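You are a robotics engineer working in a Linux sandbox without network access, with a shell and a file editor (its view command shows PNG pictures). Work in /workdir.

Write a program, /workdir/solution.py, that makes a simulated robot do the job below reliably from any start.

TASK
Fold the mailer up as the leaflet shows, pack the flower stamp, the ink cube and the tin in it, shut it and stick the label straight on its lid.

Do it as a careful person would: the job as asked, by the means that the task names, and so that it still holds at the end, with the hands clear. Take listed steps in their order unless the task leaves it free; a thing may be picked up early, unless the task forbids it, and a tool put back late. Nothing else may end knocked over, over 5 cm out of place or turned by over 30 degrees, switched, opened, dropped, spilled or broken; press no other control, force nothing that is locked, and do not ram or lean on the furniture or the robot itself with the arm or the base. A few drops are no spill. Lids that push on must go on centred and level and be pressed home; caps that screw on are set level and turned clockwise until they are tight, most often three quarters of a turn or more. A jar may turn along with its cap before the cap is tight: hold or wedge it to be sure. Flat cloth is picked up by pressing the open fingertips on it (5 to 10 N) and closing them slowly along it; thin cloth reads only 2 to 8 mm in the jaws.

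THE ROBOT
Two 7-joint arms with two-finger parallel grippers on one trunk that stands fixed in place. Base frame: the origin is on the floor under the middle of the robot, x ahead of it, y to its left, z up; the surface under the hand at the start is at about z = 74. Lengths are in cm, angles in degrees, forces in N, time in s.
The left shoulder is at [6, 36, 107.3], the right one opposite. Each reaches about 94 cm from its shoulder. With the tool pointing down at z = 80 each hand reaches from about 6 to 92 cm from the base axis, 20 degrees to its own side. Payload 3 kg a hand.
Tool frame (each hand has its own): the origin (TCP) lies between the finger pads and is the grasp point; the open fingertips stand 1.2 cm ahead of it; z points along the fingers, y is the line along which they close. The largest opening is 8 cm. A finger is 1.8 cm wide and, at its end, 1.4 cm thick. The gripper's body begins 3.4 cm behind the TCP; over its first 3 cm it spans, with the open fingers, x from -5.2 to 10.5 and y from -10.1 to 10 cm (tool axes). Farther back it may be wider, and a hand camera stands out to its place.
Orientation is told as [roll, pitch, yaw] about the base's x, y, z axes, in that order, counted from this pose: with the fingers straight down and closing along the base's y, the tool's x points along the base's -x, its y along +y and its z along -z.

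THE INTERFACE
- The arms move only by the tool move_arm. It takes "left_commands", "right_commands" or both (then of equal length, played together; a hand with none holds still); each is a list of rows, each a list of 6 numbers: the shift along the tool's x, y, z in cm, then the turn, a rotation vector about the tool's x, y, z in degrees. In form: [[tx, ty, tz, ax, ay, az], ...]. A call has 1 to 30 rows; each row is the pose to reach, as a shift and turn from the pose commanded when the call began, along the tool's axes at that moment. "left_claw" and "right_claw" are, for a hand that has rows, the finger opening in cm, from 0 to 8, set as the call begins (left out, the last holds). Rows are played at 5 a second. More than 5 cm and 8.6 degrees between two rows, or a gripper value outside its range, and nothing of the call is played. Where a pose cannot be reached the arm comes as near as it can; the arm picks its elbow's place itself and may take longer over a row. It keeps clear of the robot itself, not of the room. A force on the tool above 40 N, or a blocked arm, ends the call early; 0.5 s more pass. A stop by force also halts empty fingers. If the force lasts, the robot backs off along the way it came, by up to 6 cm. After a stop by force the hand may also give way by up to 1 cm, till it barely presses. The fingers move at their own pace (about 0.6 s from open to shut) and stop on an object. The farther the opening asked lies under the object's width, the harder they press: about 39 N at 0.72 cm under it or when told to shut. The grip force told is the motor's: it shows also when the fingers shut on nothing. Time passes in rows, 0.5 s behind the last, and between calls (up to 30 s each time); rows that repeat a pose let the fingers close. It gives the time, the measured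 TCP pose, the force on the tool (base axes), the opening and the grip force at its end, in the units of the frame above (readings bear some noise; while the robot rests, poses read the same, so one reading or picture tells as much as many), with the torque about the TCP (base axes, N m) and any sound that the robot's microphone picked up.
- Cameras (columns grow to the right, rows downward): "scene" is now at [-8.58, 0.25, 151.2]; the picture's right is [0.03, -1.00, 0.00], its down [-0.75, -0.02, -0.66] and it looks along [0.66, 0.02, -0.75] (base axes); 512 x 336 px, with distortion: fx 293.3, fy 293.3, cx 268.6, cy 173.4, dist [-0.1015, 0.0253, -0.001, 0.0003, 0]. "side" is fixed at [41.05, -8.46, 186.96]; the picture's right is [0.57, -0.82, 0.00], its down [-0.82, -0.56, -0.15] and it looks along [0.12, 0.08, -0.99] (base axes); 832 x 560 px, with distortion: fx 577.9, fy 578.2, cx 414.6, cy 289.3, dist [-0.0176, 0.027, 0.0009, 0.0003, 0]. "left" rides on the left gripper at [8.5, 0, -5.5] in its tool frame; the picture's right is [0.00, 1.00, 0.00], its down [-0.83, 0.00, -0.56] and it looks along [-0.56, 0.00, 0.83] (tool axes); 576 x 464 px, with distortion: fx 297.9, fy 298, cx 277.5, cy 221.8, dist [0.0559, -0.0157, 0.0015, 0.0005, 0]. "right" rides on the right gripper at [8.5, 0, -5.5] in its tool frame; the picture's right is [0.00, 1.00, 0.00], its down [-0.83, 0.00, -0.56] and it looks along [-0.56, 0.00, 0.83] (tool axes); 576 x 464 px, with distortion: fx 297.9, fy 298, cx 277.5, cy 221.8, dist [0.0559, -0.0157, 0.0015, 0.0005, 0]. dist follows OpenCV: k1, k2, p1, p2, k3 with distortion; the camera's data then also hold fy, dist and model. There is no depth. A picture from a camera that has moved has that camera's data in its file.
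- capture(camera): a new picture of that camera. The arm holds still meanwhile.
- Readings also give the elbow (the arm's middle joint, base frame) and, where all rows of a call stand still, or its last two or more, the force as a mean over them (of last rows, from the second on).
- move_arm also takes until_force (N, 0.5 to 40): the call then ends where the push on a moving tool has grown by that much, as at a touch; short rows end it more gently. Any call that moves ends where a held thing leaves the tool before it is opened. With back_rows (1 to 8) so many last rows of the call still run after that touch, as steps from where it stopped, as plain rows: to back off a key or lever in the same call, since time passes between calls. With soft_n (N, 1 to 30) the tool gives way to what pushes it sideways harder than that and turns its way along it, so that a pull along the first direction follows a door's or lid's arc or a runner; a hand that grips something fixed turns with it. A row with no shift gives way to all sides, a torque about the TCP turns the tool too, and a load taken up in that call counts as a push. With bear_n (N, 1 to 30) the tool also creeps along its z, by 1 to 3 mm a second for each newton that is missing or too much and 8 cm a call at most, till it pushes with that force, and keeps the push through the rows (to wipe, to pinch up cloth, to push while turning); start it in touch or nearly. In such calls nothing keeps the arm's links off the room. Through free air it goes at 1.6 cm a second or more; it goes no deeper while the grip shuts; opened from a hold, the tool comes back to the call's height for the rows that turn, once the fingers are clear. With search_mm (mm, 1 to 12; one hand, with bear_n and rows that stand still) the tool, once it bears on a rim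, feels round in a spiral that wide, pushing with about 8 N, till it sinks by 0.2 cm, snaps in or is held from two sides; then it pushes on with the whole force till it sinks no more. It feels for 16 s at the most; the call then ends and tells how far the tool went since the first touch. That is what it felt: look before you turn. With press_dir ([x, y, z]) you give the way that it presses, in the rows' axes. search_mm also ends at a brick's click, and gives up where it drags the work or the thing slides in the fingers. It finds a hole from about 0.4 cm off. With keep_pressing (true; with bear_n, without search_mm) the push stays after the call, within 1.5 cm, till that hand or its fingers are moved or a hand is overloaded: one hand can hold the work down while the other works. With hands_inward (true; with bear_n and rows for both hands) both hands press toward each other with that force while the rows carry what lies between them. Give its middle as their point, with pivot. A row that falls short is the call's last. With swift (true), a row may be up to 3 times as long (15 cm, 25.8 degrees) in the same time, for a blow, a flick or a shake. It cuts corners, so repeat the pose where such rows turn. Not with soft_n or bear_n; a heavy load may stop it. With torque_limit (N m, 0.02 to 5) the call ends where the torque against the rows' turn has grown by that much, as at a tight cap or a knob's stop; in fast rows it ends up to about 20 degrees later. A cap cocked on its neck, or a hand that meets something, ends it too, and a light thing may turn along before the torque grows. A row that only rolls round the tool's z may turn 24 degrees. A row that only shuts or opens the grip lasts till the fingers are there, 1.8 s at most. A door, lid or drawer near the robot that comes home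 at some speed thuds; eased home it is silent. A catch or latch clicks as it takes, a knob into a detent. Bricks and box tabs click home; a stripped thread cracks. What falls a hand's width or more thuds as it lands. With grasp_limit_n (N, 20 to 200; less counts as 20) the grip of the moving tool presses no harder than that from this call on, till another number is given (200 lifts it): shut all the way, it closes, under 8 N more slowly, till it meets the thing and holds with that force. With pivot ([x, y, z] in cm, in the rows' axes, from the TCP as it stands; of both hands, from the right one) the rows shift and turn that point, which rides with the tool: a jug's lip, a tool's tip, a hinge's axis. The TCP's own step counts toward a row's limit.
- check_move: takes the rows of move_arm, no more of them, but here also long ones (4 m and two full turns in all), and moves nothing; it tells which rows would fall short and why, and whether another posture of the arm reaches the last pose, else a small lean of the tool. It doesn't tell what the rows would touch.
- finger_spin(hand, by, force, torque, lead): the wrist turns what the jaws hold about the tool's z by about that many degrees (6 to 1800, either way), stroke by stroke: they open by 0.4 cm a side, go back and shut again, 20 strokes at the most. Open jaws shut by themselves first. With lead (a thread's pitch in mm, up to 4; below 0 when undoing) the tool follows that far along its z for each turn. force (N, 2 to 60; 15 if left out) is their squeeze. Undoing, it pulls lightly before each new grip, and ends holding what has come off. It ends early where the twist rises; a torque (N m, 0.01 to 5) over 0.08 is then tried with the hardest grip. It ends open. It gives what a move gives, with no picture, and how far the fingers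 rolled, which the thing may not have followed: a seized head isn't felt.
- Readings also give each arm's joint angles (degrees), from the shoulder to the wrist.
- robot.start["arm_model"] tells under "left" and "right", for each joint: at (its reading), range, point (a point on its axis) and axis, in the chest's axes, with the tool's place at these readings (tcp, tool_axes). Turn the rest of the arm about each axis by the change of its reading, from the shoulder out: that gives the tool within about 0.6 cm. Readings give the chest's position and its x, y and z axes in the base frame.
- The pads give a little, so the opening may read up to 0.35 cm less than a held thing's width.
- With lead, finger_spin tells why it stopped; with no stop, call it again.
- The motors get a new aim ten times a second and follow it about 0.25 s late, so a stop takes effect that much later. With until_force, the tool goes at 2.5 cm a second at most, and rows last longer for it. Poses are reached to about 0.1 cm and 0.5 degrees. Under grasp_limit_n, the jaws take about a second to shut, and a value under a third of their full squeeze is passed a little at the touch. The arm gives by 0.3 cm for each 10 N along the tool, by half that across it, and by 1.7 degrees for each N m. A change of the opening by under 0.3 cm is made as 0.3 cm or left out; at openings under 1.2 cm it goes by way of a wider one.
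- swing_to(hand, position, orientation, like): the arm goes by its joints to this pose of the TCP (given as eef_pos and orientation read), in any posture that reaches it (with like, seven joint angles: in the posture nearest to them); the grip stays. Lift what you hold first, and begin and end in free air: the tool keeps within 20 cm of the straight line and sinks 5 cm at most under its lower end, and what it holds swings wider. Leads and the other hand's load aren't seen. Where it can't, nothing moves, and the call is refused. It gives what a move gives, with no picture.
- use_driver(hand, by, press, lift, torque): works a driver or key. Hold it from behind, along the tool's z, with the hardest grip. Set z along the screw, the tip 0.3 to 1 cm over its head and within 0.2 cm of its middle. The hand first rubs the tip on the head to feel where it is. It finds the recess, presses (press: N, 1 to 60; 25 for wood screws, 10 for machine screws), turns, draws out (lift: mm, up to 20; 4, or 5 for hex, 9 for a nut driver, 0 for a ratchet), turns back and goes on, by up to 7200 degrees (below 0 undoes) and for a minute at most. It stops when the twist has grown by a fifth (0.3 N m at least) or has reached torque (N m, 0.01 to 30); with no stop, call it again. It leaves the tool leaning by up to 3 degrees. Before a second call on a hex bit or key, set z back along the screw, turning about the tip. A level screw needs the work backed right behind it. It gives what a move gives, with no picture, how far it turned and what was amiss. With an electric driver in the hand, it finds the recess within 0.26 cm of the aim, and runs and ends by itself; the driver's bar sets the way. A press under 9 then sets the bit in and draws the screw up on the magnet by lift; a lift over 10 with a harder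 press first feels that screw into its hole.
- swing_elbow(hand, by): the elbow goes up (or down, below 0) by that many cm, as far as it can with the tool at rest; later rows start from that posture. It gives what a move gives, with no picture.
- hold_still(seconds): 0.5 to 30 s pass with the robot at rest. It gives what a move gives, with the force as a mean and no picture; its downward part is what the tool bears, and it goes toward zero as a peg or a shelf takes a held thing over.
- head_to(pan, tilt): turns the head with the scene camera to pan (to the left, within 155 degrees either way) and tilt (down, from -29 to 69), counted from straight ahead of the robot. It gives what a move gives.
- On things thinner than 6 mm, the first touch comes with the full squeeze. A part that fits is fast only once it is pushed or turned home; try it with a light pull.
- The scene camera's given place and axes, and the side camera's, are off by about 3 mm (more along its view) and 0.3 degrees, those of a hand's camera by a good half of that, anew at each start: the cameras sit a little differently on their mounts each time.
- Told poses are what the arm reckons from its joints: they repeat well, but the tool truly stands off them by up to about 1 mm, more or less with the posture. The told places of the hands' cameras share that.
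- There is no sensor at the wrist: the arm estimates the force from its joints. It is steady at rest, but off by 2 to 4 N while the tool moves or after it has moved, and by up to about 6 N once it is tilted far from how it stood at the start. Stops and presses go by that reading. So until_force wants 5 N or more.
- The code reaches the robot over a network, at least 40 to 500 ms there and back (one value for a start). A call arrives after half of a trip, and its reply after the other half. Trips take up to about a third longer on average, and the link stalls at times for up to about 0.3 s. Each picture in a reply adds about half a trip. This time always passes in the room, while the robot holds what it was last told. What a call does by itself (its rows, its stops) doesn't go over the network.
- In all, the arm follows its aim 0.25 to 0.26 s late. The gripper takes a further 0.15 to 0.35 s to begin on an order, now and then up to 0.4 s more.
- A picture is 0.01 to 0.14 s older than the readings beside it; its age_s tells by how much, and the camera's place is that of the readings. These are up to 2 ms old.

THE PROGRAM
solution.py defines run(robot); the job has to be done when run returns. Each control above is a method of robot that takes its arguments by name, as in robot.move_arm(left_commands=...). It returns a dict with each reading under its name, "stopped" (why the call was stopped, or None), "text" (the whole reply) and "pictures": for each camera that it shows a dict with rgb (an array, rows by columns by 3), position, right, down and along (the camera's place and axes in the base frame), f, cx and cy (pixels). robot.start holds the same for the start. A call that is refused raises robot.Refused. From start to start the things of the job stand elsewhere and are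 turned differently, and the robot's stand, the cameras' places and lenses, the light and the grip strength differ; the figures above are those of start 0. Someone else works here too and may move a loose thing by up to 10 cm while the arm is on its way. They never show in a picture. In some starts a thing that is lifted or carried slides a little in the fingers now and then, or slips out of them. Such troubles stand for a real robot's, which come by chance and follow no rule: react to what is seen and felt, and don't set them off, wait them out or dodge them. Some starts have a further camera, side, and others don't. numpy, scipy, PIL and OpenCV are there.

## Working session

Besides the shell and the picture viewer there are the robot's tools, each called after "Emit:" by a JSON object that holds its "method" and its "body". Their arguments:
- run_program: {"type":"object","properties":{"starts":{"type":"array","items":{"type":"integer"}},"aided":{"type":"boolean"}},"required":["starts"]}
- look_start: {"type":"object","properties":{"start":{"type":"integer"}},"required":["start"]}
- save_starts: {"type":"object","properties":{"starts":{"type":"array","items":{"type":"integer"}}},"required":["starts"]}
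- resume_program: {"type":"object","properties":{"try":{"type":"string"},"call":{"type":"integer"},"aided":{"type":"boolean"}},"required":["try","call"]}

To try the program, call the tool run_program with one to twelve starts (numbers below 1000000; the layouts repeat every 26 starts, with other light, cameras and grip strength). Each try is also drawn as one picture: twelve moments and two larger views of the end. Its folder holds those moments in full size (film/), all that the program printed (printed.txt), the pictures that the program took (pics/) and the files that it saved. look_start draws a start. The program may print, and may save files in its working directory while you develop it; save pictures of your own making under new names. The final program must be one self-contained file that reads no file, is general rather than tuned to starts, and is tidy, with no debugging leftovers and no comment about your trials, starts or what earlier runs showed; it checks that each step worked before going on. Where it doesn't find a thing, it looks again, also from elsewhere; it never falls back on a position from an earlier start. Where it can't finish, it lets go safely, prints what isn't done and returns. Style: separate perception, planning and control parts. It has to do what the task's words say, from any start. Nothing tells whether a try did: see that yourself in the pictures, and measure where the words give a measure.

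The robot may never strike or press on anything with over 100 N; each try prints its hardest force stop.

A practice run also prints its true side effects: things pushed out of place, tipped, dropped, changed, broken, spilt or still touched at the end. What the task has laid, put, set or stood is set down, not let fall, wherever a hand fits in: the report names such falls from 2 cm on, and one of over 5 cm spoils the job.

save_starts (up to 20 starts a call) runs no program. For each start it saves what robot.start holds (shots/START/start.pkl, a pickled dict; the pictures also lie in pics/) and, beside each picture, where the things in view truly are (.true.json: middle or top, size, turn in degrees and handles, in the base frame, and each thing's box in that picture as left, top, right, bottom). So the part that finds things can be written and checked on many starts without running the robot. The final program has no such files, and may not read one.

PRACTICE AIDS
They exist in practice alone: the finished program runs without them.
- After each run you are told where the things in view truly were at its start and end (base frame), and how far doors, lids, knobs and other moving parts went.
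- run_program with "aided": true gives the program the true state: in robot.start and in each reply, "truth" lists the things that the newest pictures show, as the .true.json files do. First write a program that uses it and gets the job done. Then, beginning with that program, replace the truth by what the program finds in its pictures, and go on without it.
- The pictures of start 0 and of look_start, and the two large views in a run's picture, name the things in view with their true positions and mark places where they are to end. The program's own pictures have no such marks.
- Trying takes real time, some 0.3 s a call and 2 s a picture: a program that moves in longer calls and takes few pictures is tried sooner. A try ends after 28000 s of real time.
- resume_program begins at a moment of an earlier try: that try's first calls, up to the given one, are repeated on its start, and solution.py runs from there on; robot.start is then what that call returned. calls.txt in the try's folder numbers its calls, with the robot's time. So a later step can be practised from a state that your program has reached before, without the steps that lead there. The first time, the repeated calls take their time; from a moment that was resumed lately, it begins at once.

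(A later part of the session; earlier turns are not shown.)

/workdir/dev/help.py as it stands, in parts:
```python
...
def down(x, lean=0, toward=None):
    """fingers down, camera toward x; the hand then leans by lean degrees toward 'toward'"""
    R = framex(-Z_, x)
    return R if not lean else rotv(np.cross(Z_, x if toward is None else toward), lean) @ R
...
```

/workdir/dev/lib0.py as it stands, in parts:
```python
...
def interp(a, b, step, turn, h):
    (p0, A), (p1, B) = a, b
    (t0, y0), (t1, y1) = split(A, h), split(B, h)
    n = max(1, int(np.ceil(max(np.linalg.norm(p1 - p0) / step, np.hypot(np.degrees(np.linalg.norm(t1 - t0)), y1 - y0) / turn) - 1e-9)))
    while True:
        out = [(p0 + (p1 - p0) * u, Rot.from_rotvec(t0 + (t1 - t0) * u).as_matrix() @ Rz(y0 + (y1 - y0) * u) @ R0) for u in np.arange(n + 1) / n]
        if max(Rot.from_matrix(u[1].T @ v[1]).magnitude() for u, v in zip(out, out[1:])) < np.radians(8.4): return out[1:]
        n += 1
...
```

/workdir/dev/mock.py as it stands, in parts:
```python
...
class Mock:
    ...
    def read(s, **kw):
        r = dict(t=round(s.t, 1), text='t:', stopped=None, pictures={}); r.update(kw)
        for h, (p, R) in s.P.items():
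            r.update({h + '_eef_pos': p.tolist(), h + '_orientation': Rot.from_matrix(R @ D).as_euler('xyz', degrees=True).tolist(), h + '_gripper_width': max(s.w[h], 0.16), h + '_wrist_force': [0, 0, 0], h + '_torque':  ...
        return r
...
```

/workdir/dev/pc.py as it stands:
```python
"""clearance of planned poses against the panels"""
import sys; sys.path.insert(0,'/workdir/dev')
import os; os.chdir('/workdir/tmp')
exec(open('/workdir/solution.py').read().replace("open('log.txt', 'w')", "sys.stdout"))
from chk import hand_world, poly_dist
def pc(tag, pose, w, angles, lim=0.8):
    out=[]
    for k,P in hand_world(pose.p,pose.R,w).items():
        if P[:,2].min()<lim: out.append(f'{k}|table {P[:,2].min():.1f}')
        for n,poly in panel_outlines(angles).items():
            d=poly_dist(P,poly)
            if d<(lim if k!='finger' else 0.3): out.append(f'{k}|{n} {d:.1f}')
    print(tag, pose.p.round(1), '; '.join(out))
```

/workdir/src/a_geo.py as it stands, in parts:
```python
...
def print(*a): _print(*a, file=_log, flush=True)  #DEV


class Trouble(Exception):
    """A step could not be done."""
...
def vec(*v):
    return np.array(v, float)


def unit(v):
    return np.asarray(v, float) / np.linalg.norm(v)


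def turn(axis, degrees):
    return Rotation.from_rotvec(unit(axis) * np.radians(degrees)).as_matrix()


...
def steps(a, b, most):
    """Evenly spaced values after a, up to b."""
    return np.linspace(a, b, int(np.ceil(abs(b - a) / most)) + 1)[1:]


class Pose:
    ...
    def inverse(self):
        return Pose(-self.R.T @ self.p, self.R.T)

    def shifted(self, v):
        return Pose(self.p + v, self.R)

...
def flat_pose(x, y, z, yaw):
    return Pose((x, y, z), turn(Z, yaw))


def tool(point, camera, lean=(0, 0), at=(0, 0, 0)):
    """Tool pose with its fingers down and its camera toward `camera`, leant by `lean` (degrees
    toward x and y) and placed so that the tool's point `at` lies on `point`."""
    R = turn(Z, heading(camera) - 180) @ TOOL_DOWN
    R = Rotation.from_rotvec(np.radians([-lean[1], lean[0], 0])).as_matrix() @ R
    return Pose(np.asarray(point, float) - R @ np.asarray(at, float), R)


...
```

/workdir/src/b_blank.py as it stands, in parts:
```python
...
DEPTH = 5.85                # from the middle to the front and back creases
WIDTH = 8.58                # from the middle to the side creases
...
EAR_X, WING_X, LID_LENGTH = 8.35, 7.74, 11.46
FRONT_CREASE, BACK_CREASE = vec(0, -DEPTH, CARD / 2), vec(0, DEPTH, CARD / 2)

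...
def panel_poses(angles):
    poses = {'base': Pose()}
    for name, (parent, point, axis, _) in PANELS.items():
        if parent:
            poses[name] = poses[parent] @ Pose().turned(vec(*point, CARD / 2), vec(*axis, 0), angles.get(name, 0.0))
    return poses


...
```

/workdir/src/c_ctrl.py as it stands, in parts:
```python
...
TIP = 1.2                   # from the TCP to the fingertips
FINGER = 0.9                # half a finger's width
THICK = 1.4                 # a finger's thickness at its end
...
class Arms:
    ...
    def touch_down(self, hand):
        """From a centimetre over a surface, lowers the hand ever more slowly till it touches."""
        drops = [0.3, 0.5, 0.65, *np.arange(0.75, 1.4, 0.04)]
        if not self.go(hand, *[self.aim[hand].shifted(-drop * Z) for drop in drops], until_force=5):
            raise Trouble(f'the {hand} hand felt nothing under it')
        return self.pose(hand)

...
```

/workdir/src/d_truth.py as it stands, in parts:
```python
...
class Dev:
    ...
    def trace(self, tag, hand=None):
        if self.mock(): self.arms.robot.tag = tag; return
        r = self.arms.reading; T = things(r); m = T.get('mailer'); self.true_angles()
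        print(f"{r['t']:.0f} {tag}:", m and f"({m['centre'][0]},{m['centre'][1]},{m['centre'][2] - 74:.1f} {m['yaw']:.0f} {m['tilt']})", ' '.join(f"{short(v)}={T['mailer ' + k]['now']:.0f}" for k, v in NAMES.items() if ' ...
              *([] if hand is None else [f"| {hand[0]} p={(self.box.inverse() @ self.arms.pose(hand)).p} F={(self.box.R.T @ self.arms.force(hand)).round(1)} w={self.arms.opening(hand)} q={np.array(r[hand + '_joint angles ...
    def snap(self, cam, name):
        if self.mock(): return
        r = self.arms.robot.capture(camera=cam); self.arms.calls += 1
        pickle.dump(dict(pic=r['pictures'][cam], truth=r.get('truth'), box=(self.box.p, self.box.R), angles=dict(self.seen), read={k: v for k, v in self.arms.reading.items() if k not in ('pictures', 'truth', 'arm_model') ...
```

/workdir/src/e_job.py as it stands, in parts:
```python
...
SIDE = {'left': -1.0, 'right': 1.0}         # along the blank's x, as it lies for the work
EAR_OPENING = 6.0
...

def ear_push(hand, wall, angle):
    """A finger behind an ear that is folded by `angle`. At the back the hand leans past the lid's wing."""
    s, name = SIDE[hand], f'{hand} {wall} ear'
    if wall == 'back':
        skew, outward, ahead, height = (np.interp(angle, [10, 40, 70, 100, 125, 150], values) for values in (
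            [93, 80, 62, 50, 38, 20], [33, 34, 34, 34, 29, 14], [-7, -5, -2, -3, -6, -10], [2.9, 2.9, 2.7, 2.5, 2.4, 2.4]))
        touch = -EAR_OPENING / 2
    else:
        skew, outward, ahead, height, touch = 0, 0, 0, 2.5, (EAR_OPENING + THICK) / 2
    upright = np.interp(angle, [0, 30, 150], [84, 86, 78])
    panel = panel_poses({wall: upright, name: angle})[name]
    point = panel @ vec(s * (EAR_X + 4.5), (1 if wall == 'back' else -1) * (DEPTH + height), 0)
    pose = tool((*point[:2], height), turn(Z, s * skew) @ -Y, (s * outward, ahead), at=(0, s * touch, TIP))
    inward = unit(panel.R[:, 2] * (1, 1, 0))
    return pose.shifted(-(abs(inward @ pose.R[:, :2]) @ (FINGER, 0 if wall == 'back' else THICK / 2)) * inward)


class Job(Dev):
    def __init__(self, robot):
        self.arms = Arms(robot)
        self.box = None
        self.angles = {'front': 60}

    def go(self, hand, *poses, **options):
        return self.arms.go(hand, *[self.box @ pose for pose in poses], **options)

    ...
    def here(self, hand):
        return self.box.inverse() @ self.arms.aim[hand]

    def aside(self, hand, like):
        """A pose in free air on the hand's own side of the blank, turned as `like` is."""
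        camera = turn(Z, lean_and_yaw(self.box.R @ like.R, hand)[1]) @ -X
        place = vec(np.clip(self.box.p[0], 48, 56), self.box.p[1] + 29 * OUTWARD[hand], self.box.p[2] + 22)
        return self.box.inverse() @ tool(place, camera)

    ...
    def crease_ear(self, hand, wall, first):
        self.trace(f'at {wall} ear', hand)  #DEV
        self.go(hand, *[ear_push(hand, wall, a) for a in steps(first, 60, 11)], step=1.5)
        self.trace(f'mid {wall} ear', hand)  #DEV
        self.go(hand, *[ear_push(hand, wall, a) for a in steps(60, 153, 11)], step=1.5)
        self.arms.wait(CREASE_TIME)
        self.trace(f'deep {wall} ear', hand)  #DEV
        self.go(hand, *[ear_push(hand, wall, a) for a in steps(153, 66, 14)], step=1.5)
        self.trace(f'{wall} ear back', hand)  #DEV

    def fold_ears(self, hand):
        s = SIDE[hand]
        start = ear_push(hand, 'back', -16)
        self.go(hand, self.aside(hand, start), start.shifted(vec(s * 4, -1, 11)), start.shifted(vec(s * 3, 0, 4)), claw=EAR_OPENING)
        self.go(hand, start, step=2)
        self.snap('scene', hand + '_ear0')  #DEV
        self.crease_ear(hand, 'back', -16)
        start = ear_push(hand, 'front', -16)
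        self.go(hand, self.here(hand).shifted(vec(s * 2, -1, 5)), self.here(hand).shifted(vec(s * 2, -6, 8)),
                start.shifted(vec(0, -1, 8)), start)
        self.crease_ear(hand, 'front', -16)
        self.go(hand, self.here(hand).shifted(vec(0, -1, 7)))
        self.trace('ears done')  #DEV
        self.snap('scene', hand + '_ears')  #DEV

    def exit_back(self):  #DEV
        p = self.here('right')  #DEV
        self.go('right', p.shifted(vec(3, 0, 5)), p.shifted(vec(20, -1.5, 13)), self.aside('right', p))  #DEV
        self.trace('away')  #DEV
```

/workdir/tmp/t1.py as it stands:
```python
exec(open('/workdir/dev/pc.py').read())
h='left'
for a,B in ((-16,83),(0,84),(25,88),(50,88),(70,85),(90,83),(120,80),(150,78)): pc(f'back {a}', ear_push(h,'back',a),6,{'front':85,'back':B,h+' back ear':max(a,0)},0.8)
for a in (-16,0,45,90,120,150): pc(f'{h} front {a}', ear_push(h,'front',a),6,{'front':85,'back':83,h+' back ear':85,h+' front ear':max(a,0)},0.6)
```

Emit:
{"method": "resume_program", "body": {"try": "runs/026_start25", "call": 45, "aided": true}}

```text
start 25: the program ran to its end; ended at 168 s after 16 calls; force stops 1, the hardest at 41 N; side effects: kit box right inner is still touched; kit box left front ear is still touched; picture: runs/029_start25/film.png
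truly, at the start (base frame, cm): mailer middle [50.1, -3.6, 74.1], turned -84.0 degrees; flower stamp middle [59.6, 36.7, 75.8], turned -58.0 degrees; mailer inside top [50.5, -3.5, 74.2], turned -84.0 degrees; ink cube middle [52.3, 32.8, 75.8], turned -68.0 degrees; tin middle [44.9, 29.0, 75.7], turned -62.0 degrees; label middle [55.3, -38.5, 81.5], turned -76.0 degrees; mailer right back ear middle [60.1, -13.5, 74.1], turned to 0.0 degrees (shut 90.0, open 0.0); mailer right lid wing middle [69.0, -11.6, 74.1], turned to 0.0 degrees (shut 90.0, open 0.0); label feeder middle [59.5, -37.5, 77.7], turned -76.0 degrees; mailer right inner wall middle [52.1, -21.8, 74.1], turned to 0.0 degrees (shut 90.0, open 0.0); mailer right wall top middle [51.8, -18.5, 74.1], turned to 0.0 degrees (shut 90.0, open 0.0); mailer right outer wall middle [51.4, -15.2, 74.1], turned to -0.0 degrees (shut 90.0, open 0.0); mailer back wall middle [59.0, -2.6, 74.1], turned to -0.0 degrees (shut 90.0, open 0.0); mailer lid middle [67.8, -1.6, 74.1], turned to -0.0 degrees (shut 90.0, open 0.0); project board middle [52.3, 32.8, 74.4], turned -62.0 degrees; mailer left inner wall middle [48.1, 14.6, 74.1], turned to 0.0 degrees (shut 90.0, open 0.0)
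truly, at the end (base frame, cm): mailer middle [54.3, -6.1, 74.2], turned -96.0 degrees; flower stamp middle [59.6, 36.7, 75.8], turned -58.0 degrees; mailer inside top [54.7, -6.2, 74.3], turned -96.0 degrees; ink cube middle [52.3, 32.8, 75.8], turned -68.0 degrees; tin middle [44.9, 29.0, 75.7], turned -62.0 degrees; label middle [55.3, -38.5, 81.5], turned -76.0 degrees; mailer right wall top middle [52.7, -21.1, 74.1], turned to -1.2 degrees (shut 90.0, open 0.0); mailer right inner wall middle [52.3, -24.3, 74.1], turned to 1.1 degrees (shut 90.0, open 0.0); mailer right outer wall middle [53.0, -17.8, 74.1], turned to 0.6 degrees (shut 90.0, open 0.0); mailer left front ear middle [50.8, 5.1, 77.1], turned to 18.3 degrees (shut 90.0, open 0.0); mailer right front ear middle [47.6, -16.4, 77.0], turned to -1.3 degrees (shut 90.0, open 0.0); mailer left wall top middle [56.0, 8.8, 74.1], turned to 1.3 degrees (shut 90.0, open 0.0); mailer left inner wall middle [56.3, 12.1, 74.2], turned to 1.2 degrees (shut 90.0, open 0.0); mailer left outer wall middle [55.6, 5.5, 74.2], turned to -2.0 degrees (shut 90.0, open 0.0); mailer right back ear middle [59.9, -17.8, 76.8], turned to -0.7 degrees (shut 90.0, open 0.0); mailer left back ear middle [59.6, 1.7, 77.9], turned to 89.1 degrees (shut 90.0, open 0.0)
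truly, parts that move: mailer right back ear turns from 90 (shut) to 0 (open) degrees: 0 at the start, -1 to 0 on the way, -0.7 at the end; mailer right lid wing turns from 90 (shut) to 0 (open) degrees: 0 at the start, 0 to 0.1 on the way, 0.1 at the end; mailer right inner wall turns from 90 (shut) to 0 (open) degrees: 0 at the start, 0 to 1.1 on the way, 1.1 at the end; mailer right wall top turns from 90 (shut) to 0 (open) degrees: 0 at the start, -1.2 to 0.9 on the way, -1.2 at the end; mailer right outer wall turns from 90 (shut) to 0 (open) degrees: -0 at the start, -0 to 1.8 on the way, 0.6 at the end; mailer back wall turns from 90 (shut) to 0 (open) degrees: -0 at the start, -0 to 83.4 on the way, 71 at the end; mailer lid turns from 90 (shut) to 0 (open) degrees: -0 at the start, -0 to 0.5 on the way, 0.2 at the end; mailer left inner wall turns from 90 (shut) to 0 (open) degrees: 0 at the start, 0 to 2.9 on the way, 1.2 at the end
```

```bash
cd /workdir && ./L 1 300
```

```text
/workdir/runs/029_start25 04:04:53
== exit_back call 0
129 away: (51.6,-3.7,0.1 -89 0) F=86 B=83
== let_go('left') call 1
== hold_flap('right') call 3
== fold_ears('left') call 6
146 at back ear: (51.5,-3.7,0.1 -88 0)  | l p=[-13.25   4.51   3.5 ] F=[-0.1 -0.7  1.1] w=6.0 q=[  25   32    2  123   88   23 -147]
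148 mid back ear: (51.5,-3.7,0.6 -88 3) Lo=-10 Lt=6 Li=2 Lbe=37 Lw=-4 Ro=2 | l p=[-11.2    0.02   4.5 ] F=[-10.2   4.2   4.7] w=6.08 q=[  26   28    5  129   90   23 -119]
158 deep back ear: (51.4,-3.8,0.1 -88 0) F=86 B=71 Lbe=152 | l p=[-2.27  2.32  4.04] F=[-0.7 -0.5 -0.1] w=6.0 q=[ 57  37 -14 119  55  12 -24]
160 back ear back: (51.4,-3.8,0.1 -88 0) Lbe=90 | l p=[-10.23  -0.42   4.33] F=[ 2.6 -2.7 -0.2] w=6.0 q=[  24   28    8  128   86   22 -113]
164 at front ear: (51.4,-3.8,0.1 -88 0) Lbe=90 | l p=[-16.01  -8.41   3.75] F=[-0.3 -0.6  0.8] w=6.0 q=[ 39  20  -4 147   8  12  29]
166 mid front ear: (52.1,-3.9,0.8 -90 4) Lo=-15 Lt=9 Li=3 Lfe=27 Lbe=90 Ro=2 Rfe=-2 | l p=[-15.92  -2.84   3.81] F=[-17.9  -5.8   5.9] w=5.8 q=[ 35  24  -5 138   7  17  26]
   >> 167.9 ['stopped in row 5 (left hand): the force on the tool passed its limit at 41 N (the readings are from after the stop); the commanded pose is now the measured one']
['line 554, in run', 'e 1, in <module>', 'line 536, in fold_ears', 'line 520, in crease_ear', 'line 338, in go', 'line 245, in go', 'line 220, in move', 'line 241, in _play', "    raise Trouble('a move was cut short')", '<run_path>.Trouble: a move was cut short'] [[36.8, 26.1, -5.4, 134.5, 7.6, 19.2
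== end call 16
```

```bash
cd /workdir && python3 - <<'E'
s=open('src/e_job.py').read()
s=s.replace("[33, 34, 34, 34, 29, 14], [-7, -5, -2, -3, -6, -10], [2.9, 2.9, 2.7, 2.5, 2.4, 2.4]","[30, 33, 34, 34, 29, 14], [5, 1, -2, -3, -6, -10], [2.3, 2.6, 2.7, 2.5, 2.4, 2.4]")
s=s.replace("skew, outward, ahead, height, touch = 0, 0, 0, 2.5, (EAR_OPENING + THICK) / 2","skew, outward, ahead, height, touch = 0, 0, np.interp(angle, [50, 100], [-8, 0]), 2.3, (EAR_OPENING + THICK) / 2")
open('src/e_job.py','w').write(s)
E
./build exit_back "let_go('left')" "hold_flap('right')" "fold_ears('left')"; python3 tmp/t1.py; sed -n 46,54p runs/029_start25/calls.txt
```

```text
back -16 [-13.4   4.7   3.5] block|left wing -0.1
back 0 [-13.7   3.3   3.5] finger|left back ear -0.1
back 25 [-13.1   1.5   3.7] finger|left back ear 0.1
back 50 [-11.6   0.1   4.1] finger|left back ear 0.1
back 70 [-9.9 -0.6  4.4] finger|left back ear 0.0
back 90 [-8.2 -0.7  4.4] finger|left back ear 0.0
back 120 [-5.4 -0.1  4.4] finger|left back ear -0.0; cam|left front ear 0.6
back 150 [-2.5  2.1  4. ] finger|left back ear -0.1; block|lid 0.6; cam|front 0.5; cam|left front ear 0.6
left front -16 [-16.1  -8.6   3.5] 
left front 0 [-16.6  -7.2   3.5] finger|left front ear 0.0
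left front 45 [-16.1  -3.9   3.5] finger|left front ear -0.1; body|front 0.5; body|left front ear 0.5
left front 90 [-12.8  -1.7   3.5] finger|left front ear -0.1
left front 120 [-10.8  -1.9   3.5] finger|left front ear -0.1
left front 150 [-8.8 -3.1  3.5] finger|left front ear -0.1
46 128.6 s move_arm
47 129.6 s move_arm
48 132.4 s move_arm
49 137.4 s move_arm
50 140.5 s move_arm
51 141.8 s move_arm
52 144.8 s move_arm
53 146.0 s move_arm
54 146.2 s capture
```

```bash
cd /workdir && python3 - <<'E'
s=open('src/e_job.py').read()
a=s.index("        skew, outward, ahead, height = (np.interp"); b=s.index("        touch = -EAR")
s=s[:a]+'''        skew, outward, ahead, height = (np.interp(angle, [-16, 12, 40, 70, 100, 125, 150], values) for values in (
            [93, 92, 80, 62, 50, 38, 20], [30, 30, 33, 34, 34, 29, 14], [-6, 5, 1, -2, -3, -6, -10],
            [2.4, 2.3, 2.6, 2.7, 2.5, 2.4, 2.4]))
'''+s[b:]
open('src/e_job.py','w').write(s)
E
./build "fold_ears('left')"; python3 tmp/t1.py | head -3
```

```text
back -16 [-13.3   4.5   3.1] 
back 0 [-13.6   3.2   3.3] finger|left back ear -0.1
back 25 [-13.1   1.5   3.7] finger|left back ear 0.1Traceback (most recent call last):
  File "/workdir/tmp/t1.py", line 3, in <module>
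    for a,B in ((-16,83),(0,84),(25,88),(50,88),(70,85),(90,83),(120,80),(150,78)): pc(f'back {a}', ear_push(h,'back',a),6,{'front':85,'back':B,h+' back ear':max(a,0)},0.8)
                                                                                    ~~^^^^^^^^^^^^^^^^^^^^^^^^^^^^^^^^^^^^^^^^^^^^^^^^^^^^^^^^^^^^^^^^^^^^^^^^^^^^^^^^^^^^^^
  File "<string>", line 13, in pc
  File "<string>", line 7, in print
BrokenPipeError: [Errno 32] Broken pipe
Exception ignored on flushing sys.stdout:
BrokenPipeError: [Errno 32] Broken pipe
```

Emit:
{"method": "resume_program", "body": {"try": "runs/029_start25", "call": 51, "aided": true}}

```text
start 25: the program ran to its end; ended at 168 s after 10 calls; force stops 1, the hardest at 42 N; side effects: kit box right inner is still touched; kit box left front ear is still touched; picture: runs/030_start25/film.png
truly, at the start (base frame, cm): mailer middle [50.1, -3.6, 74.1], turned -84.0 degrees; flower stamp middle [59.6, 36.7, 75.8], turned -58.0 degrees; mailer inside top [50.5, -3.5, 74.2], turned -84.0 degrees; ink cube middle [52.3, 32.8, 75.8], turned -68.0 degrees; tin middle [44.9, 29.0, 75.7], turned -62.0 degrees; label middle [55.3, -38.5, 81.5], turned -76.0 degrees; mailer right back ear middle [60.1, -13.5, 74.1], turned to 0.0 degrees (shut 90.0, open 0.0); mailer right lid wing middle [69.0, -11.6, 74.1], turned to 0.0 degrees (shut 90.0, open 0.0); label feeder middle [59.5, -37.5, 77.7], turned -76.0 degrees; mailer right inner wall middle [52.1, -21.8, 74.1], turned to 0.0 degrees (shut 90.0, open 0.0); mailer right wall top middle [51.8, -18.5, 74.1], turned to 0.0 degrees (shut 90.0, open 0.0); mailer right outer wall middle [51.4, -15.2, 74.1], turned to -0.0 degrees (shut 90.0, open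 0.0); mailer back wall middle [59.0, -2.6, 74.1], turned to -0.0 degrees (shut 90.0, open 0.0); mailer lid middle [67.8, -1.6, 74.1], turned to -0.0 degrees (shut 90.0, open 0.0); project board middle [52.3, 32.8, 74.4], turned -62.0 degrees; mailer left inner wall middle [48.1, 14.6, 74.1], turned to 0.0 degrees (shut 90.0, open 0.0)
truly, at the end (base frame, cm): mailer middle [54.2, -6.6, 74.2], turned -94.0 degrees; flower stamp middle [59.6, 36.7, 75.8], turned -58.0 degrees; mailer inside top [54.6, -6.6, 74.3], turned -94.0 degrees; ink cube middle [52.3, 32.8, 75.8], turned -68.0 degrees; tin middle [44.9, 29.0, 75.7], turned -62.0 degrees; label middle [55.3, -38.5, 81.5], turned -76.0 degrees; mailer right wall top middle [53.2, -21.6, 74.1], turned to -1.2 degrees (shut 90.0, open 0.0); mailer right inner wall middle [53.0, -24.9, 74.1], turned to 1.1 degrees (shut 90.0, open 0.0); mailer right outer wall middle [53.5, -18.3, 74.1], turned to 0.5 degrees (shut 90.0, open 0.0); mailer left front ear middle [50.1, 4.5, 77.2], turned to 19.6 degrees (shut 90.0, open 0.0); mailer right front ear middle [47.7, -17.1, 77.0], turned to -1.4 degrees (shut 90.0, open 0.0); mailer left inner wall middle [55.5, 11.7, 74.1], turned to 1.2 degrees (shut 90.0, open 0.0); mailer left wall top middle [55.2, 8.4, 74.1], turned to 0.0 degrees (shut 90.0, open 0.0); mailer left outer wall middle [55.0, 5.1, 74.2], turned to -1.5 degrees (shut 90.0, open 0.0); mailer right back ear middle [60.3, -18.0, 76.9], turned to -1.0 degrees (shut 90.0, open 0.0); mailer left back ear middle [59.1, 1.5, 77.8], turned to 87.2 degrees (shut 90.0, open 0.0)
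truly, parts that move: mailer right back ear turns from 90 (shut) to 0 (open) degrees: 0 at the start, -1 to 0 on the way, -1 at the end; mailer right lid wing turns from 90 (shut) to 0 (open) degrees: 0 at the start, 0 to 0.1 on the way, 0.1 at the end; mailer right inner wall turns from 90 (shut) to 0 (open) degrees: 0 at the start, 0 to 1.1 on the way, 1.1 at the end; mailer right wall top turns from 90 (shut) to 0 (open) degrees: 0 at the start, -1.2 to 0 on the way, -1.2 at the end; mailer right outer wall turns from 90 (shut) to 0 (open) degrees: -0 at the start, -0 to 1.8 on the way, 0.5 at the end; mailer back wall turns from 90 (shut) to 0 (open) degrees: -0 at the start, -0 to 83.4 on the way, 71.2 at the end; mailer lid turns from 90 (shut) to 0 (open) degrees: -0 at the start, -0 to 0.5 on the way, 0.5 at the end; mailer left inner wall turns from 90 (shut) to 0 (open) degrees: 0 at the start, 0 to 1.2 on the way, 1.2 at the end
```

```bash
cd /workdir && ./L 1 300
```

```text
/workdir/runs/030_start25 04:08:26
== fold_ears('left') call 0
146 at back ear: (51.5,-3.7,0.1 -88 0)  | l p=[-13.36   4.52   3.06] F=[-0.5 -0.7  1.1] w=6.0 q=[  24   32    3  123   82   21 -142]
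148 mid back ear: (51.5,-3.7,0.3 -88 1) Lbe=57 | l p=[-10.84  -0.26   4.3 ] F=[-1.8 -0.2 -0.1] w=6.0 q=[  27   28    3  128   85   25 -115]
158 deep back ear: (51.6,-3.7,0.1 -89 0) F=86 B=71 Lbe=149 | l p=[-2.36  2.27  4.11] F=[-1.  -0.6 -0.7] w=6.0 q=[ 56  37 -14 119  55  12 -25]
161 back ear back: (51.6,-3.7,0.1 -89 0) Lbe=88 | l p=[-10.33  -0.36   4.37] F=[ 1.6 -2.9 -0.3] w=6.0 q=[  24   28    7  128   84   23 -112]
164 at front ear: (51.6,-3.7,0.1 -89 0) Lbe=88 | l p=[-16.11  -8.49   3.57] F=[-0.8 -1.3  0.7] w=6.0 q=[ 47  21 -12 150  -4   2  42]
166 mid front ear: (52.1,-3.8,0.5 -90 2) Lo=-9 Lt=6 Lfe=38 Lbe=88 Ro=2 | l p=[-15.75  -2.82   3.76] F=[-11.2  -5.1   5.9] w=5.88 q=[ 37  24  -6 141  -2   8  36]
   >> 167.9 ['stopped in row 4 (left hand): the force on the tool passed its limit at 42 N (the readings are from after the stop); the commanded pose is now the measured one']
['line 555, in run', 'e 1, in <module>', 'line 537, in fold_ears', 'line 521, in crease_ear', 'line 339, in go', 'line 245, in go', 'line 220, in move', 'line 241, in _play', "    raise Trouble('a move was cut short')", '<run_path>.Trouble: a move was cut short'] [[32.3, 25.4, -1.9, 136.6, 1.0, 15.6
== end call 10
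```

```bash
cd /workdir && python3 - <<'E'
s=open('src/e_job.py').read()
a=s.index('def ear_push'); b=s.index('class Job')
s=s[:a]+'''def ear_push(hand, wall, angle):
    """A finger behind an ear that is folded by `angle`. At the back the hand leans past the lid's wing.
    The finger first slides toward the crease: else it tips the wall over till the ear's edge jams on the flap."""
    s, name = SIDE[hand], f'{hand} {wall} ear'

    def along(*values):
        return np.interp(angle, [-16, 0, 25, 50, 70, 95, 125, 150], values)

    if wall == 'back':
        skew, touch, thick = along(93, 93, 86, 74, 62, 52, 38, 20), -EAR_OPENING / 2, 0
        lean = (s * along(28, 28, 31, 33, 34, 34, 29, 14), along(-5, 1, 3, 0, -2, -3, -6, -10))
        radius, height = along(5.1, 5.1, 4.7, 4.3, 4.2, 4.2, 4.4, 4.6), along(2.4, 2.4, 2.4, 2.6, 2.7, 2.5, 2.4, 2.4)
    else:
        skew, touch, thick = 0, (EAR_OPENING + THICK) / 2, THICK / 2
        lean = (0, along(-8, -8, -8, -8, -5, 0, 0, 0))
        radius, height = along(5.2, 5.2, 4.4, 3.6, 3.4, 4.0, 4.3, 4.5), 2.3
    panel = panel_poses({wall: along(84, 84, 84, 84, 84, 84, 82, 79), name: angle})[name]
    point = panel @ vec(s * (EAR_X + radius), (1 if wall == 'back' else -1) * (DEPTH + height), 0)
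    pose = tool((*point[:2], height), turn(Z, s * skew) @ -Y, lean, at=(0, s * touch, TIP))
    inward = unit(panel.R[:, 2] * (1, 1, 0))
    return pose.shifted(-(abs(inward @ pose.R[:, :2]) @ (FINGER, thick)) * inward)


'''+s[b:]
s=s.replace("""        self.go(hand, *[ear_push(hand, wall, a) for a in steps(first, 60, 11)], step=1.5)
        self.trace(f'mid {wall} ear', hand)  #DEV
""","""        for a0, a1 in ((first, 15), (15, 30), (30, 45), (45, 60)):  #DEV
            self.go(hand, *[ear_push(hand, wall, a) for a in steps(a0, a1, 8)], step=1.5)
            self.trace(f'{a1} {wall} ear', hand)  #DEV
""")
s=s.replace("""        self.snap('scene', hand + '_ear0')  #DEV\n""","")
open('src/e_job.py','w').write(s)
s=open('src/d_truth.py').read()
s=s.replace("""        print(f"{r['t']:.0f} {tag}:",""","""        guess = ''
        for n, k, sg in (('front wall', 'front ear', -1), ('back wall', 'back ear', 1)):
            for h in ('right', 'left'):
                e = T.get(f'mailer {h} {k}')
                if m and e and 'mailer ' + n not in T and abs(e['now']) < 4:
                    q = flat_pose(*m['centre'], m['yaw']).inverse() @ e['centre']; guess += f" {n[0]}~{np.degrees(np.arctan2(q[2], sg * q[1] - DEPTH)):.0f}"; break
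        print(f"{r['t']:.0f} {tag}:{guess}",""")
open('src/d_truth.py','w').write(s)
E
./build "fold_ears('left')"; python3 tmp/t1.py
```

```text
back -16 [-13.8   4.6   3.1] block|left wing 0.7
back 0 [-14.2   3.2   3.4] finger|left back ear -0.1
back 25 [-13.2   1.5   3.7] finger|left back ear 0.2
back 50 [-11.4   0.3   4.1] finger|left back ear 0.1
back 70 [-9.8 -0.3  4.4] finger|left back ear 0.0
back 90 [-8.2 -0.6  4.4] finger|left back ear 0.0
back 120 [-5.5 -0.1  4.4] finger|left back ear 0.0; cam|left front ear 0.6
back 150 [-2.4  2.   4. ] finger|left back ear -0.0; block|lid 0.7; cam|front 0.6; cam|left front ear 0.6
left front -16 [-16.7  -8.8   3.5] 
left front 0 [-17.2  -7.2   3.5] finger|left front ear 0.0
left front 45 [-15.6  -4.5   3.5] finger|left front ear -0.1; body|front 0.4; body|left front ear 0.5
left front 90 [-12.8  -2.3   3.5] finger|left front ear -0.1
left front 120 [-10.9  -1.9   3.5] finger|left front ear -0.1
left front 150 [-8.8 -3.   3.5] finger|left front ear -0.1
```

Emit:
{"method": "resume_program", "body": {"try": "runs/029_start25", "call": 51, "aided": true}}

```text
start 25: the program ran to its end; ended at 173 s after 15 calls; force stops 1, the hardest at 42 N; side effects: kit box right inner is still touched; kit box left front ear is still touched; picture: runs/031_start25/film.png
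truly, at the start (base frame, cm): mailer middle [50.1, -3.6, 74.1], turned -84.0 degrees; flower stamp middle [59.6, 36.7, 75.8], turned -58.0 degrees; mailer inside top [50.5, -3.5, 74.2], turned -84.0 degrees; ink cube middle [52.3, 32.8, 75.8], turned -68.0 degrees; tin middle [44.9, 29.0, 75.7], turned -62.0 degrees; label middle [55.3, -38.5, 81.5], turned -76.0 degrees; mailer right back ear middle [60.1, -13.5, 74.1], turned to 0.0 degrees (shut 90.0, open 0.0); mailer right lid wing middle [69.0, -11.6, 74.1], turned to 0.0 degrees (shut 90.0, open 0.0); label feeder middle [59.5, -37.5, 77.7], turned -76.0 degrees; mailer right inner wall middle [52.1, -21.8, 74.1], turned to 0.0 degrees (shut 90.0, open 0.0); mailer right wall top middle [51.8, -18.5, 74.1], turned to 0.0 degrees (shut 90.0, open 0.0); mailer right outer wall middle [51.4, -15.2, 74.1], turned to -0.0 degrees (shut 90.0, open 0.0); mailer back wall middle [59.0, -2.6, 74.1], turned to -0.0 degrees (shut 90.0, open 0.0); mailer lid middle [67.8, -1.6, 74.1], turned to -0.0 degrees (shut 90.0, open 0.0); project board middle [52.3, 32.8, 74.4], turned -62.0 degrees; mailer left inner wall middle [48.1, 14.6, 74.1], turned to 0.0 degrees (shut 90.0, open 0.0)
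truly, at the end (base frame, cm): mailer middle [53.6, -5.5, 74.2], turned -94.0 degrees; flower stamp middle [59.6, 36.7, 75.8], turned -58.0 degrees; mailer inside top [54.0, -5.6, 74.3], turned -94.0 degrees; ink cube middle [52.3, 32.8, 75.8], turned -68.0 degrees; tin middle [44.9, 29.0, 75.7], turned -62.0 degrees; label middle [55.3, -38.5, 81.5], turned -76.0 degrees; mailer right wall top middle [52.6, -20.5, 74.1], turned to -0.6 degrees (shut 90.0, open 0.0); mailer right inner wall middle [52.4, -23.8, 74.1], turned to 0.5 degrees (shut 90.0, open 0.0); mailer left front ear middle [50.0, 5.4, 77.1], turned to 25.5 degrees (shut 90.0, open 0.0); mailer right outer wall middle [52.8, -17.2, 74.1], turned to 1.0 degrees (shut 90.0, open 0.0); mailer left wall top middle [54.5, 9.5, 74.1], turned to 1.5 degrees (shut 90.0, open 0.0); mailer right front ear middle [47.5, -16.1, 77.0], turned to -1.4 degrees (shut 90.0, open 0.0); mailer left inner wall middle [54.7, 12.7, 74.1], turned to 1.3 degrees (shut 90.0, open 0.0); mailer left outer wall middle [54.3, 6.1, 74.2], turned to -3.5 degrees (shut 90.0, open 0.0); mailer right back ear middle [59.7, -16.9, 76.8], turned to -1.3 degrees (shut 90.0, open 0.0); mailer left back ear middle [58.4, 2.6, 78.0], turned to 87.0 degrees (shut 90.0, open 0.0)
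truly, parts that move: mailer right back ear turns from 90 (shut) to 0 (open) degrees: 0 at the start, -1.3 to 0 on the way, -1.3 at the end; mailer right lid wing turns from 90 (shut) to 0 (open) degrees: 0 at the start, 0 to 0.1 on the way, 0.1 at the end; mailer right inner wall turns from 90 (shut) to 0 (open) degrees: 0 at the start, 0 to 0.8 on the way, 0.5 at the end; mailer right wall top turns from 90 (shut) to 0 (open) degrees: 0 at the start, -0.8 to 0 on the way, -0.6 at the end; mailer right outer wall turns from 90 (shut) to 0 (open) degrees: -0 at the start, -0 to 1.8 on the way, 1 at the end; mailer back wall turns from 90 (shut) to 0 (open) degrees: -0 at the start, -0 to 83.3 on the way, 72.3 at the end; mailer lid turns from 90 (shut) to 0 (open) degrees: -0 at the start, -0 to 0.5 on the way, 0.5 at the end; mailer left inner wall turns from 90 (shut) to 0 (open) degrees: 0 at the start, 0 to 1.3 on the way, 1.3 at the end
```

```bash
cd /workdir && ./L 1 170
```

```text
/workdir/runs/031_start25 04:11:23
== fold_ears('left') call 0
146 at back ear: f~85 b~83 (51.5,-3.7,0.1 -88 0)  | l p=[-13.9    4.65   3.18] F=[ 0.3 -0.3  0.4] w=6.0 q=[  24   32    3  124   76   20 -136]
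147 15 back ear: f~85 b~87 (51.5,-3.7,0.1 -88 0) Lbe=16 | l p=[-13.73   2.16   3.59] F=[-0.6  0.2  0.4] w=6.0 q=[  24   30    2  126   70   27 -125]
148 30 back ear: f~85 b~89 (51.5,-3.7,0.1 -88 0) Lbe=28 | l p=[-13.02   1.29   3.75] F=[-1.1  0.3 -0.3] w=6.0 q=[  25   29    1  127   73   28 -122]
149 45 back ear: f~85 b~89 (51.5,-3.7,0.1 -88 0) Lbe=43 | l p=[-11.9    0.47   3.96] F=[-1.4 -0.6 -0.3] w=6.0 q=[  26   29    3  128   79   26 -119]
150 60 back ear: f~85 b~89 (51.5,-3.7,0.1 -88 0) Lbe=58 | l p=[-10.73  -0.01   4.22] F=[-1.2 -0.3 -0.9] w=6.0 q=[  26   28    4  128   84   24 -114]
160 deep back ear: (51.6,-3.7,0.1 -89 0) F=86 B=72 Lbe=149 | l p=[-2.35  2.15  4.08] F=[-0.9 -1.7  0.9] w=6.0 q=[ 56  36 -13 119  55  12 -24]
163 back ear back: f~87 b~71 (51.6,-3.7,0.1 -89 0) Lbe=87 | l p=[-10.21  -0.22   4.33] F=[ 1.9 -1.4 -0.7] w=6.0 q=[  23   29    9  128   84   23 -112]
166 at front ear: f~87 b~71 (51.6,-3.7,0.1 -89 0) Lbe=87 | l p=[-16.79  -8.74   3.52] F=[-0.6 -0.8  1.5] w=6.0 q=[ 46  20 -13 151  -8   1  45]
168 15 front ear: f~89 b~71 (51.6,-3.7,0.1 -89 0) Lfe=9 Lbe=87 | l p=[-16.98  -6.09   3.48] F=[-0.9 -2.8 -0.1] w=6.0 q=[ 41  22 -10 148  -8   3  42]
169 30 front ear: f~93 b~71 (51.6,-3.7,0.1 -89 0) Lfe=22 Lbe=87 | l p=[-16.41  -5.14   3.52] F=[-2.8 -2.   0.7] w=6.0 q=[ 41  23 -10 146  -8   4  42]
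170 45 front ear: f~97 b~70 (51.6,-3.7,0.2 -89 1) Lo=-3 Lfe=35 Lbe=87 | l p=[-15.66  -4.42   3.56] F=[-4.1 -2.8  1.8] w=5.97 q=[ 40  23  -9 144  -7   5  41]
171 60 front ear: f~103 b~68 (51.8,-3.8,0.4 -89 2) Lo=-8 Lt=5 Lfe=36 Lbe=87 Ro=2 | l p=[-15.28  -3.72   3.66] F=[-13.8  -5.1   6.6] w=5.85 q=[ 37  24  -6 142  -5   8  39]
   >> 172.6 ['stopped in row 5 (left hand): the force on the tool passed its limit at 42 N (the readings are from after the stop); the commanded pose is now the measured 
['line 566, in run', 'e 1, in <module>', 'line 548, in fold_ears', 'line 533, in crease_ear', 'line 350, in go', 'line 245, in go', 'line 220, in move', 'line 241, in _pl
== end call 15
```

```bash
cd /workdir && python3 - <<'E'
s=open('src/e_job.py').read()
a=s.index("    if wall == 'back':\n        skew, touch"); b=s.index('class Job')
s=s[:a]+'''    if wall == 'back':
        skew, radius = along(93, 93, 86, 74, 62, 52, 38, 20), along(5.1, 5.1, 4.7, 4.3, 4.2, 4.2, 4.4, 4.6)
        outward, ahead = along(28, 28, 31, 33, 34, 34, 29, 14), along(-5, 1, 3, 0, -2, -3, -6, -10)
    else:
        skew, radius = along(-38, -36, -30, -24, -18, -12, -10, -10), along(4.4, 4.4, 3.8, 3.5, 3.8, 4.3, 4.6, 4.7)
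        outward, ahead = along(6, 6, 8, 10, 10, 12, 14, 15), along(-6, -6, -6, -4, -2, 0, 2, 4)
    panel = panel_poses({wall: along(84, 84, 84, 84, 84, 84, 82, 79), name: angle})[name]
    point = panel @ vec(s * (EAR_X + radius), (1 if wall == 'back' else -1) * (DEPTH + 2.4), 0)
    pose = tool((*point[:2], 2.4), turn(Z, s * skew) @ -Y, (s * outward, ahead), at=(0, -s * EAR_OPENING / 2, TIP))
    inward = unit(panel.R[:, 2] * (1, 1, 0))
    return pose.shifted(-FINGER * abs(inward @ pose.R[:, 0]) * inward)


'''+s[b:]
s=s.replace("""        start = ear_push(hand, 'back', -16)
        self.go(hand, self.aside(hand, start), start.shifted(vec(s * 4, -1, 11)), start.shifted(vec(s * 3, 0, 4)), claw=EAR_OPENING)
        self.go(hand, start, step=2)
        self.crease_ear(hand, 'back', -16)
""","""        start = ear_push(hand, 'back', -16)
        if back:  #DEV
          self.go(hand, self.aside(hand, start), start.shifted(vec(s * 4, -1, 11)), start.shifted(vec(s * 3, 0, 4)), claw=EAR_OPENING)
          self.go(hand, start, step=2)
          self.crease_ear(hand, 'back', -16)
""").replace("def fold_ears(self, hand):","def fold_ears(self, hand, back=True):").replace("start.shifted(vec(0, -1, 8)), start)","start.shifted(8 * Z), start)")
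open('src/e_job.py','w').write(s)
E
./build "fold_ears('left', False)"; python3 tmp/t1.py | tail -7; tail -9 runs/031_start25/calls.txt
```

```text
back 150 [-2.4  2.   4. ] finger|left back ear -0.0; block|lid 0.7; cam|front 0.6; cam|left front ear 0.6
left front -16 [-10.1  -6.5   4. ] 
left front 0 [-10.5  -5.3   4. ] finger|left front ear 0.0
left front 45 [-8.7 -2.7  4.1] finger|left front ear 0.0
left front 90 [-6.  -1.2  4.2] finger|left front ear 0.0
left front 120 [-4.1 -1.4  4.2] finger|left front ear -0.1
left front 150 [-2.2 -2.6  4.3] finger|left front ear -0.1
58 153.5 s move_arm
59 160.1 s hold_still
60 162.7 s move_arm
61 166.5 s move_arm
62 168.0 s move_arm
63 169.0 s move_arm
64 170.1 s move_arm
65 171.1 s move_arm
66 172.6 s move_arm
```

Emit:
{"method": "resume_program", "body": {"try": "runs/031_start25", "call": 60, "aided": true}}

```text
start 25: the program ran to its end; ended at 185 s after 10 calls; force stops 0; side effects: kit box right inner is still touched; picture: runs/032_start25/film.png
truly, at the start (base frame, cm): mailer middle [50.1, -3.6, 74.1], turned -84.0 degrees; flower stamp middle [59.6, 36.7, 75.8], turned -58.0 degrees; mailer inside top [50.5, -3.5, 74.2], turned -84.0 degrees; ink cube middle [52.3, 32.8, 75.8], turned -68.0 degrees; tin middle [44.9, 29.0, 75.7], turned -62.0 degrees; label middle [55.3, -38.5, 81.5], turned -76.0 degrees; mailer right back ear middle [60.1, -13.5, 74.1], turned to 0.0 degrees (shut 90.0, open 0.0); mailer right lid wing middle [69.0, -11.6, 74.1], turned to 0.0 degrees (shut 90.0, open 0.0); label feeder middle [59.5, -37.5, 77.7], turned -76.0 degrees; mailer right inner wall middle [52.1, -21.8, 74.1], turned to 0.0 degrees (shut 90.0, open 0.0); mailer right wall top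 middle [51.8, -18.5, 74.1], turned to 0.0 degrees (shut 90.0, open 0.0); mailer right outer wall middle [51.4, -15.2, 74.1], turned to -0.0 degrees (shut 90.0, open 0.0); mailer back wall middle [59.0, -2.6, 74.1], turned to -0.0 degrees (shut 90.0, open 0.0); mailer lid middle [67.8, -1.6, 74.1], turned to -0.0 degrees (shut 90.0, open 0.0); project board middle [52.3, 32.8, 74.4], turned -62.0 degrees; mailer left inner wall middle [48.1, 14.6, 74.1], turned to 0.0 degrees (shut 90.0, open 0.0)
truly, at the end (base frame, cm): mailer middle [51.6, -3.7, 74.1], turned -89.0 degrees; flower stamp middle [59.6, 36.7, 75.8], turned -58.0 degrees; mailer inside top [52.0, -3.7, 74.2], turned -89.0 degrees; ink cube middle [52.3, 32.8, 75.8], turned -68.0 degrees; tin middle [44.9, 29.0, 75.7], turned -62.0 degrees; label middle [55.3, -38.5, 81.5], turned -76.0 degrees; mailer right inner wall middle [52.1, -22.0, 74.1], turned to 0.9 degrees (shut 90.0, open 0.0); mailer right wall top middle [52.0, -18.7, 74.1], turned to -0.8 degrees (shut 90.0, open 0.0); mailer right outer wall middle [51.9, -15.4, 74.1], turned to -0.0 degrees (shut 90.0, open 0.0); mailer left front ear middle [47.4, 4.5, 77.5], turned to 90.4 degrees (shut 90.0, open 0.0); mailer right front ear middle [45.4, -14.8, 77.0], turned to -1.0 degrees (shut 90.0, open 0.0); mailer left back ear middle [55.6, 4.9, 77.7], turned to 87.2 degrees (shut 90.0, open 0.0); mailer right back ear middle [58.7, -14.4, 76.9], turned to -0.9 degrees (shut 90.0, open 0.0); mailer front wall middle [45.1, -3.9, 77.1], turned to 77.7 degrees (shut 90.0, open 0.0); mailer left outer wall middle [51.3, 8.0, 74.1], turned to 0.0 degrees (shut 90.0, open 0.0); mailer left lid wing middle [60.8, 6.6, 85.6], turned to 0.6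 degrees (shut 90.0, open 0.0)
truly, parts that move: mailer right back ear turns from 90 (shut) to 0 (open) degrees: 0 at the start, -1 to 0 on the way, -0.9 at the end; mailer right lid wing turns from 90 (shut) to 0 (open) degrees: 0 at the start, 0 to 0.1 on the way, 0.1 at the end; mailer right inner wall turns from 90 (shut) to 0 (open) degrees: 0 at the start, 0 to 0.9 on the way, 0.9 at the end; mailer right wall top turns from 90 (shut) to 0 (open) degrees: 0 at the start, -0.8 to 0 on the way, -0.8 at the end; mailer right outer wall turns from 90 (shut) to 0 (open) degrees: -0 at the start, -0 to 0.2 on the way, -0 at the end; mailer back wall turns from 90 (shut) to 0 (open) degrees: -0 at the start, -0 to 83.3 on the way, 72.3 at the end; mailer lid turns from 90 (shut) to 0 (open) degrees: -0 at the start, -0 to 0.5 on the way, 0.5 at the end; mailer left inner wall turns from 90 (shut) to 0 (open) degrees: 0 at the start, 0 to 0.4 on the way, 0.4 at the end
```

```bash
cd /workdir && ./L 1 170
```

```text
/workdir/runs/032_start25 04:14:18
== fold_ears('left', False) call 0
167 at front ear: b~71 (51.6,-3.7,0.1 -89 0) F=86 Lbe=87 | l p=[-10.02  -6.36   4.02] F=[-0.6 -1.8  0.6] w=6.0 q=[ 47  24  -6 141  27   6  54]
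169 15 front ear: (51.6,-3.7,0.1 -89 0) F=86 Lfe=14 Lbe=87 | l p=[-10.1   -4.25   4.1 ] F=[-0.5 -1.5  0.4] w=6.0 q=[ 43  26  -3 138  25   7  48]
170 30 front ear: (51.6,-3.7,0.1 -89 0) F=88 Lfe=29 Lbe=87 | l p=[-9.42 -3.38  4.14] F=[-1.2 -2.3  0.4] w=6.0 q=[ 39  26   0 136  25   8  43]
171 45 front ear: b~71 (51.6,-3.7,0.1 -89 0) F=89 Lfe=44 Lbe=87 | l p=[-8.61 -2.67  4.17] F=[-1.3 -1.7  0.8] w=6.0 q=[ 36  27   1 134  25   9  39]
172 60 front ear: b~71 (51.6,-3.7,0.1 -89 0) F=89 Lfe=59 Lbe=87 | l p=[-7.83 -2.04  4.14] F=[-1.1 -1.7  0.4] w=6.0 q=[ 35  28   2 132  23  12  36]
181 deep front ear: (51.6,-3.7,0.1 -89 0) F=78 B=72 Lfe=154 Lbe=87 | l p=[-2.01 -2.73  4.31] F=[-1.   1.2 -0.1] w=6.0 q=[ 30  32   9 124  26  19  25]
183 front ear back: b~69 (51.6,-3.7,0.1 -89 0) F=78 Lfe=90 Lbe=87 | l p=[-7.35 -1.84  4.2 ] F=[ 0.5 -0.5 -0.1] w=6.0 q=[ 36  28   1 131  24  12  34]
184 ears done: b~69 (51.6,-3.7,0.1 -89 0) F=78 Lfe=90 Lbe=87
== end call 10
```

```bash
cd /workdir && python3 - <<'E'
s=open('src/e_job.py').read()
a=s.index('    def exit_back')
s=s[:a]+'''    def lift_flap(self, hand):
        """Lifts a side flap by its edge, swings it up over the ears and rolls its inner wall down."""
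        arms, s = self.arms, SIDE[hand]
        floor, edge = 1.0, FLAP_EDGE

        def finger(out, height, opening=0.0, lean=0.0, across=THICK):
            """The corner of the fingertips that lies `across` inward of the inner pad, at that place."""
            return tool((s * (out + edge - FLAP_EDGE), -1.0, floor + height), -Y, (s * lean, 0),
                        at=(0, s * (opening / 2 + across), TIP))

        def lifted(angle):
            a = np.radians(angle)
            radius = FLAP_EDGE - FLAP_FOLD - np.interp(angle, [0, 20, 40, 62, 92], [0.25, 0.25, 0.1, 0.0, 1.4])
            return finger(FLAP_FOLD + radius * np.cos(a), radius * np.sin(a))

        def swung(angle, opening):
            a = np.radians(angle)
            return finger(WIDTH + 6.3 * np.cos(a) - 5.0 * np.sin(a), 6.3 * np.sin(a) + 5.0 * np.cos(a), opening,
                          np.interp(angle, [20, 60], [0, 18]))

        def astride(opening, height, lean=0.0):
            return finger(WIDTH + 0.03, height, opening, lean, -opening)

        start = finger(FLAP_EDGE + 0.6, 0)
        self.go(hand, start.shifted(12 * Z), start, claw=0)
        floor = (self.box.inverse() @ arms.touch_down(hand)).p[2] - TIP + 0.03
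        self.go(hand, finger(FLAP_EDGE + 0.6, 0))
        if not self.go(hand, finger(FLAP_EDGE - 0.8, 0), step=0.1, until_force=6):
            raise Trouble("the flap's edge was not felt")
        edge = s * self.here(hand).p[0] - THICK
        self.trace(f'edge {edge:.2f} floor {floor:.2f}', hand)  #DEV
        self.go(hand, lifted(0), lifted(0), *[lifted(a) for a in steps(0, 20, 4)])
        self.trace('20', hand)  #DEV
        self.go(hand, *[lifted(a) for a in steps(20, 60, 4)])
        self.trace('60', hand)  #DEV
        self.go(hand, *[lifted(a) for a in steps(60, 92, 6)])
        self.trace('92', hand)  #DEV
        self.go(hand, *[swung(a, 0) for a in steps(0, 25, 6)])
        self.trace('swung 25', hand)  #DEV
        self.go(hand, swung(42, 4.8), claw=4.8)
        self.trace('opened', hand)  #DEV
        self.go(hand, *[swung(a, 4.8) for a in steps(42, 84, 6)])
        self.trace('swung 84', hand)  #DEV
        self.go(hand, astride(4.8, 4.9, 18), step=0.4)
        self.trace('astride', hand)  #DEV
        self.snap('scene', 'astride')  #DEV
        self.go(hand, astride(4.8, 3.6), step=0.3, swing=3)
        self.trace('upright', hand)  #DEV
        for opening in np.arange(4.3, 1.2, -0.5):
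            self.go(hand, astride(opening, np.interp(opening, [1.3, 2.8, 4.8], [2.4, 2.6, 3.6])), claw=opening)
            self.trace(f'w {opening:.1f}', hand)  #DEV
        self.go(hand, *[astride(0.55, 2.4)] * 4, claw=0, grasp_limit_n=25)
        self.trace('squeezed', hand)  #DEV
        self.go(hand, *[astride(0.55, 2.4)] * 3, claw=3)
        self.go(hand, self.here(hand).shifted(6 * Z))
        self.trace('released', hand)  #DEV
        self.snap('scene', 'rolled')  #DEV

'''+s[a:]
open('src/e_job.py','w').write(s)
s=open('src/b_blank.py').read()
s=s.replace("FRONT_CREASE, BACK","FLAP_FOLD, FLAP_EDGE = 15.03, 21.35\nFRONT_CREASE, BACK",1)
open('src/b_blank.py','w').write(s)
E
./build "lift_flap('left')"; tail -2 runs/032_start25/calls.txt
```

```text
69 184.2 s move_arm
70 184.4 s capture
```

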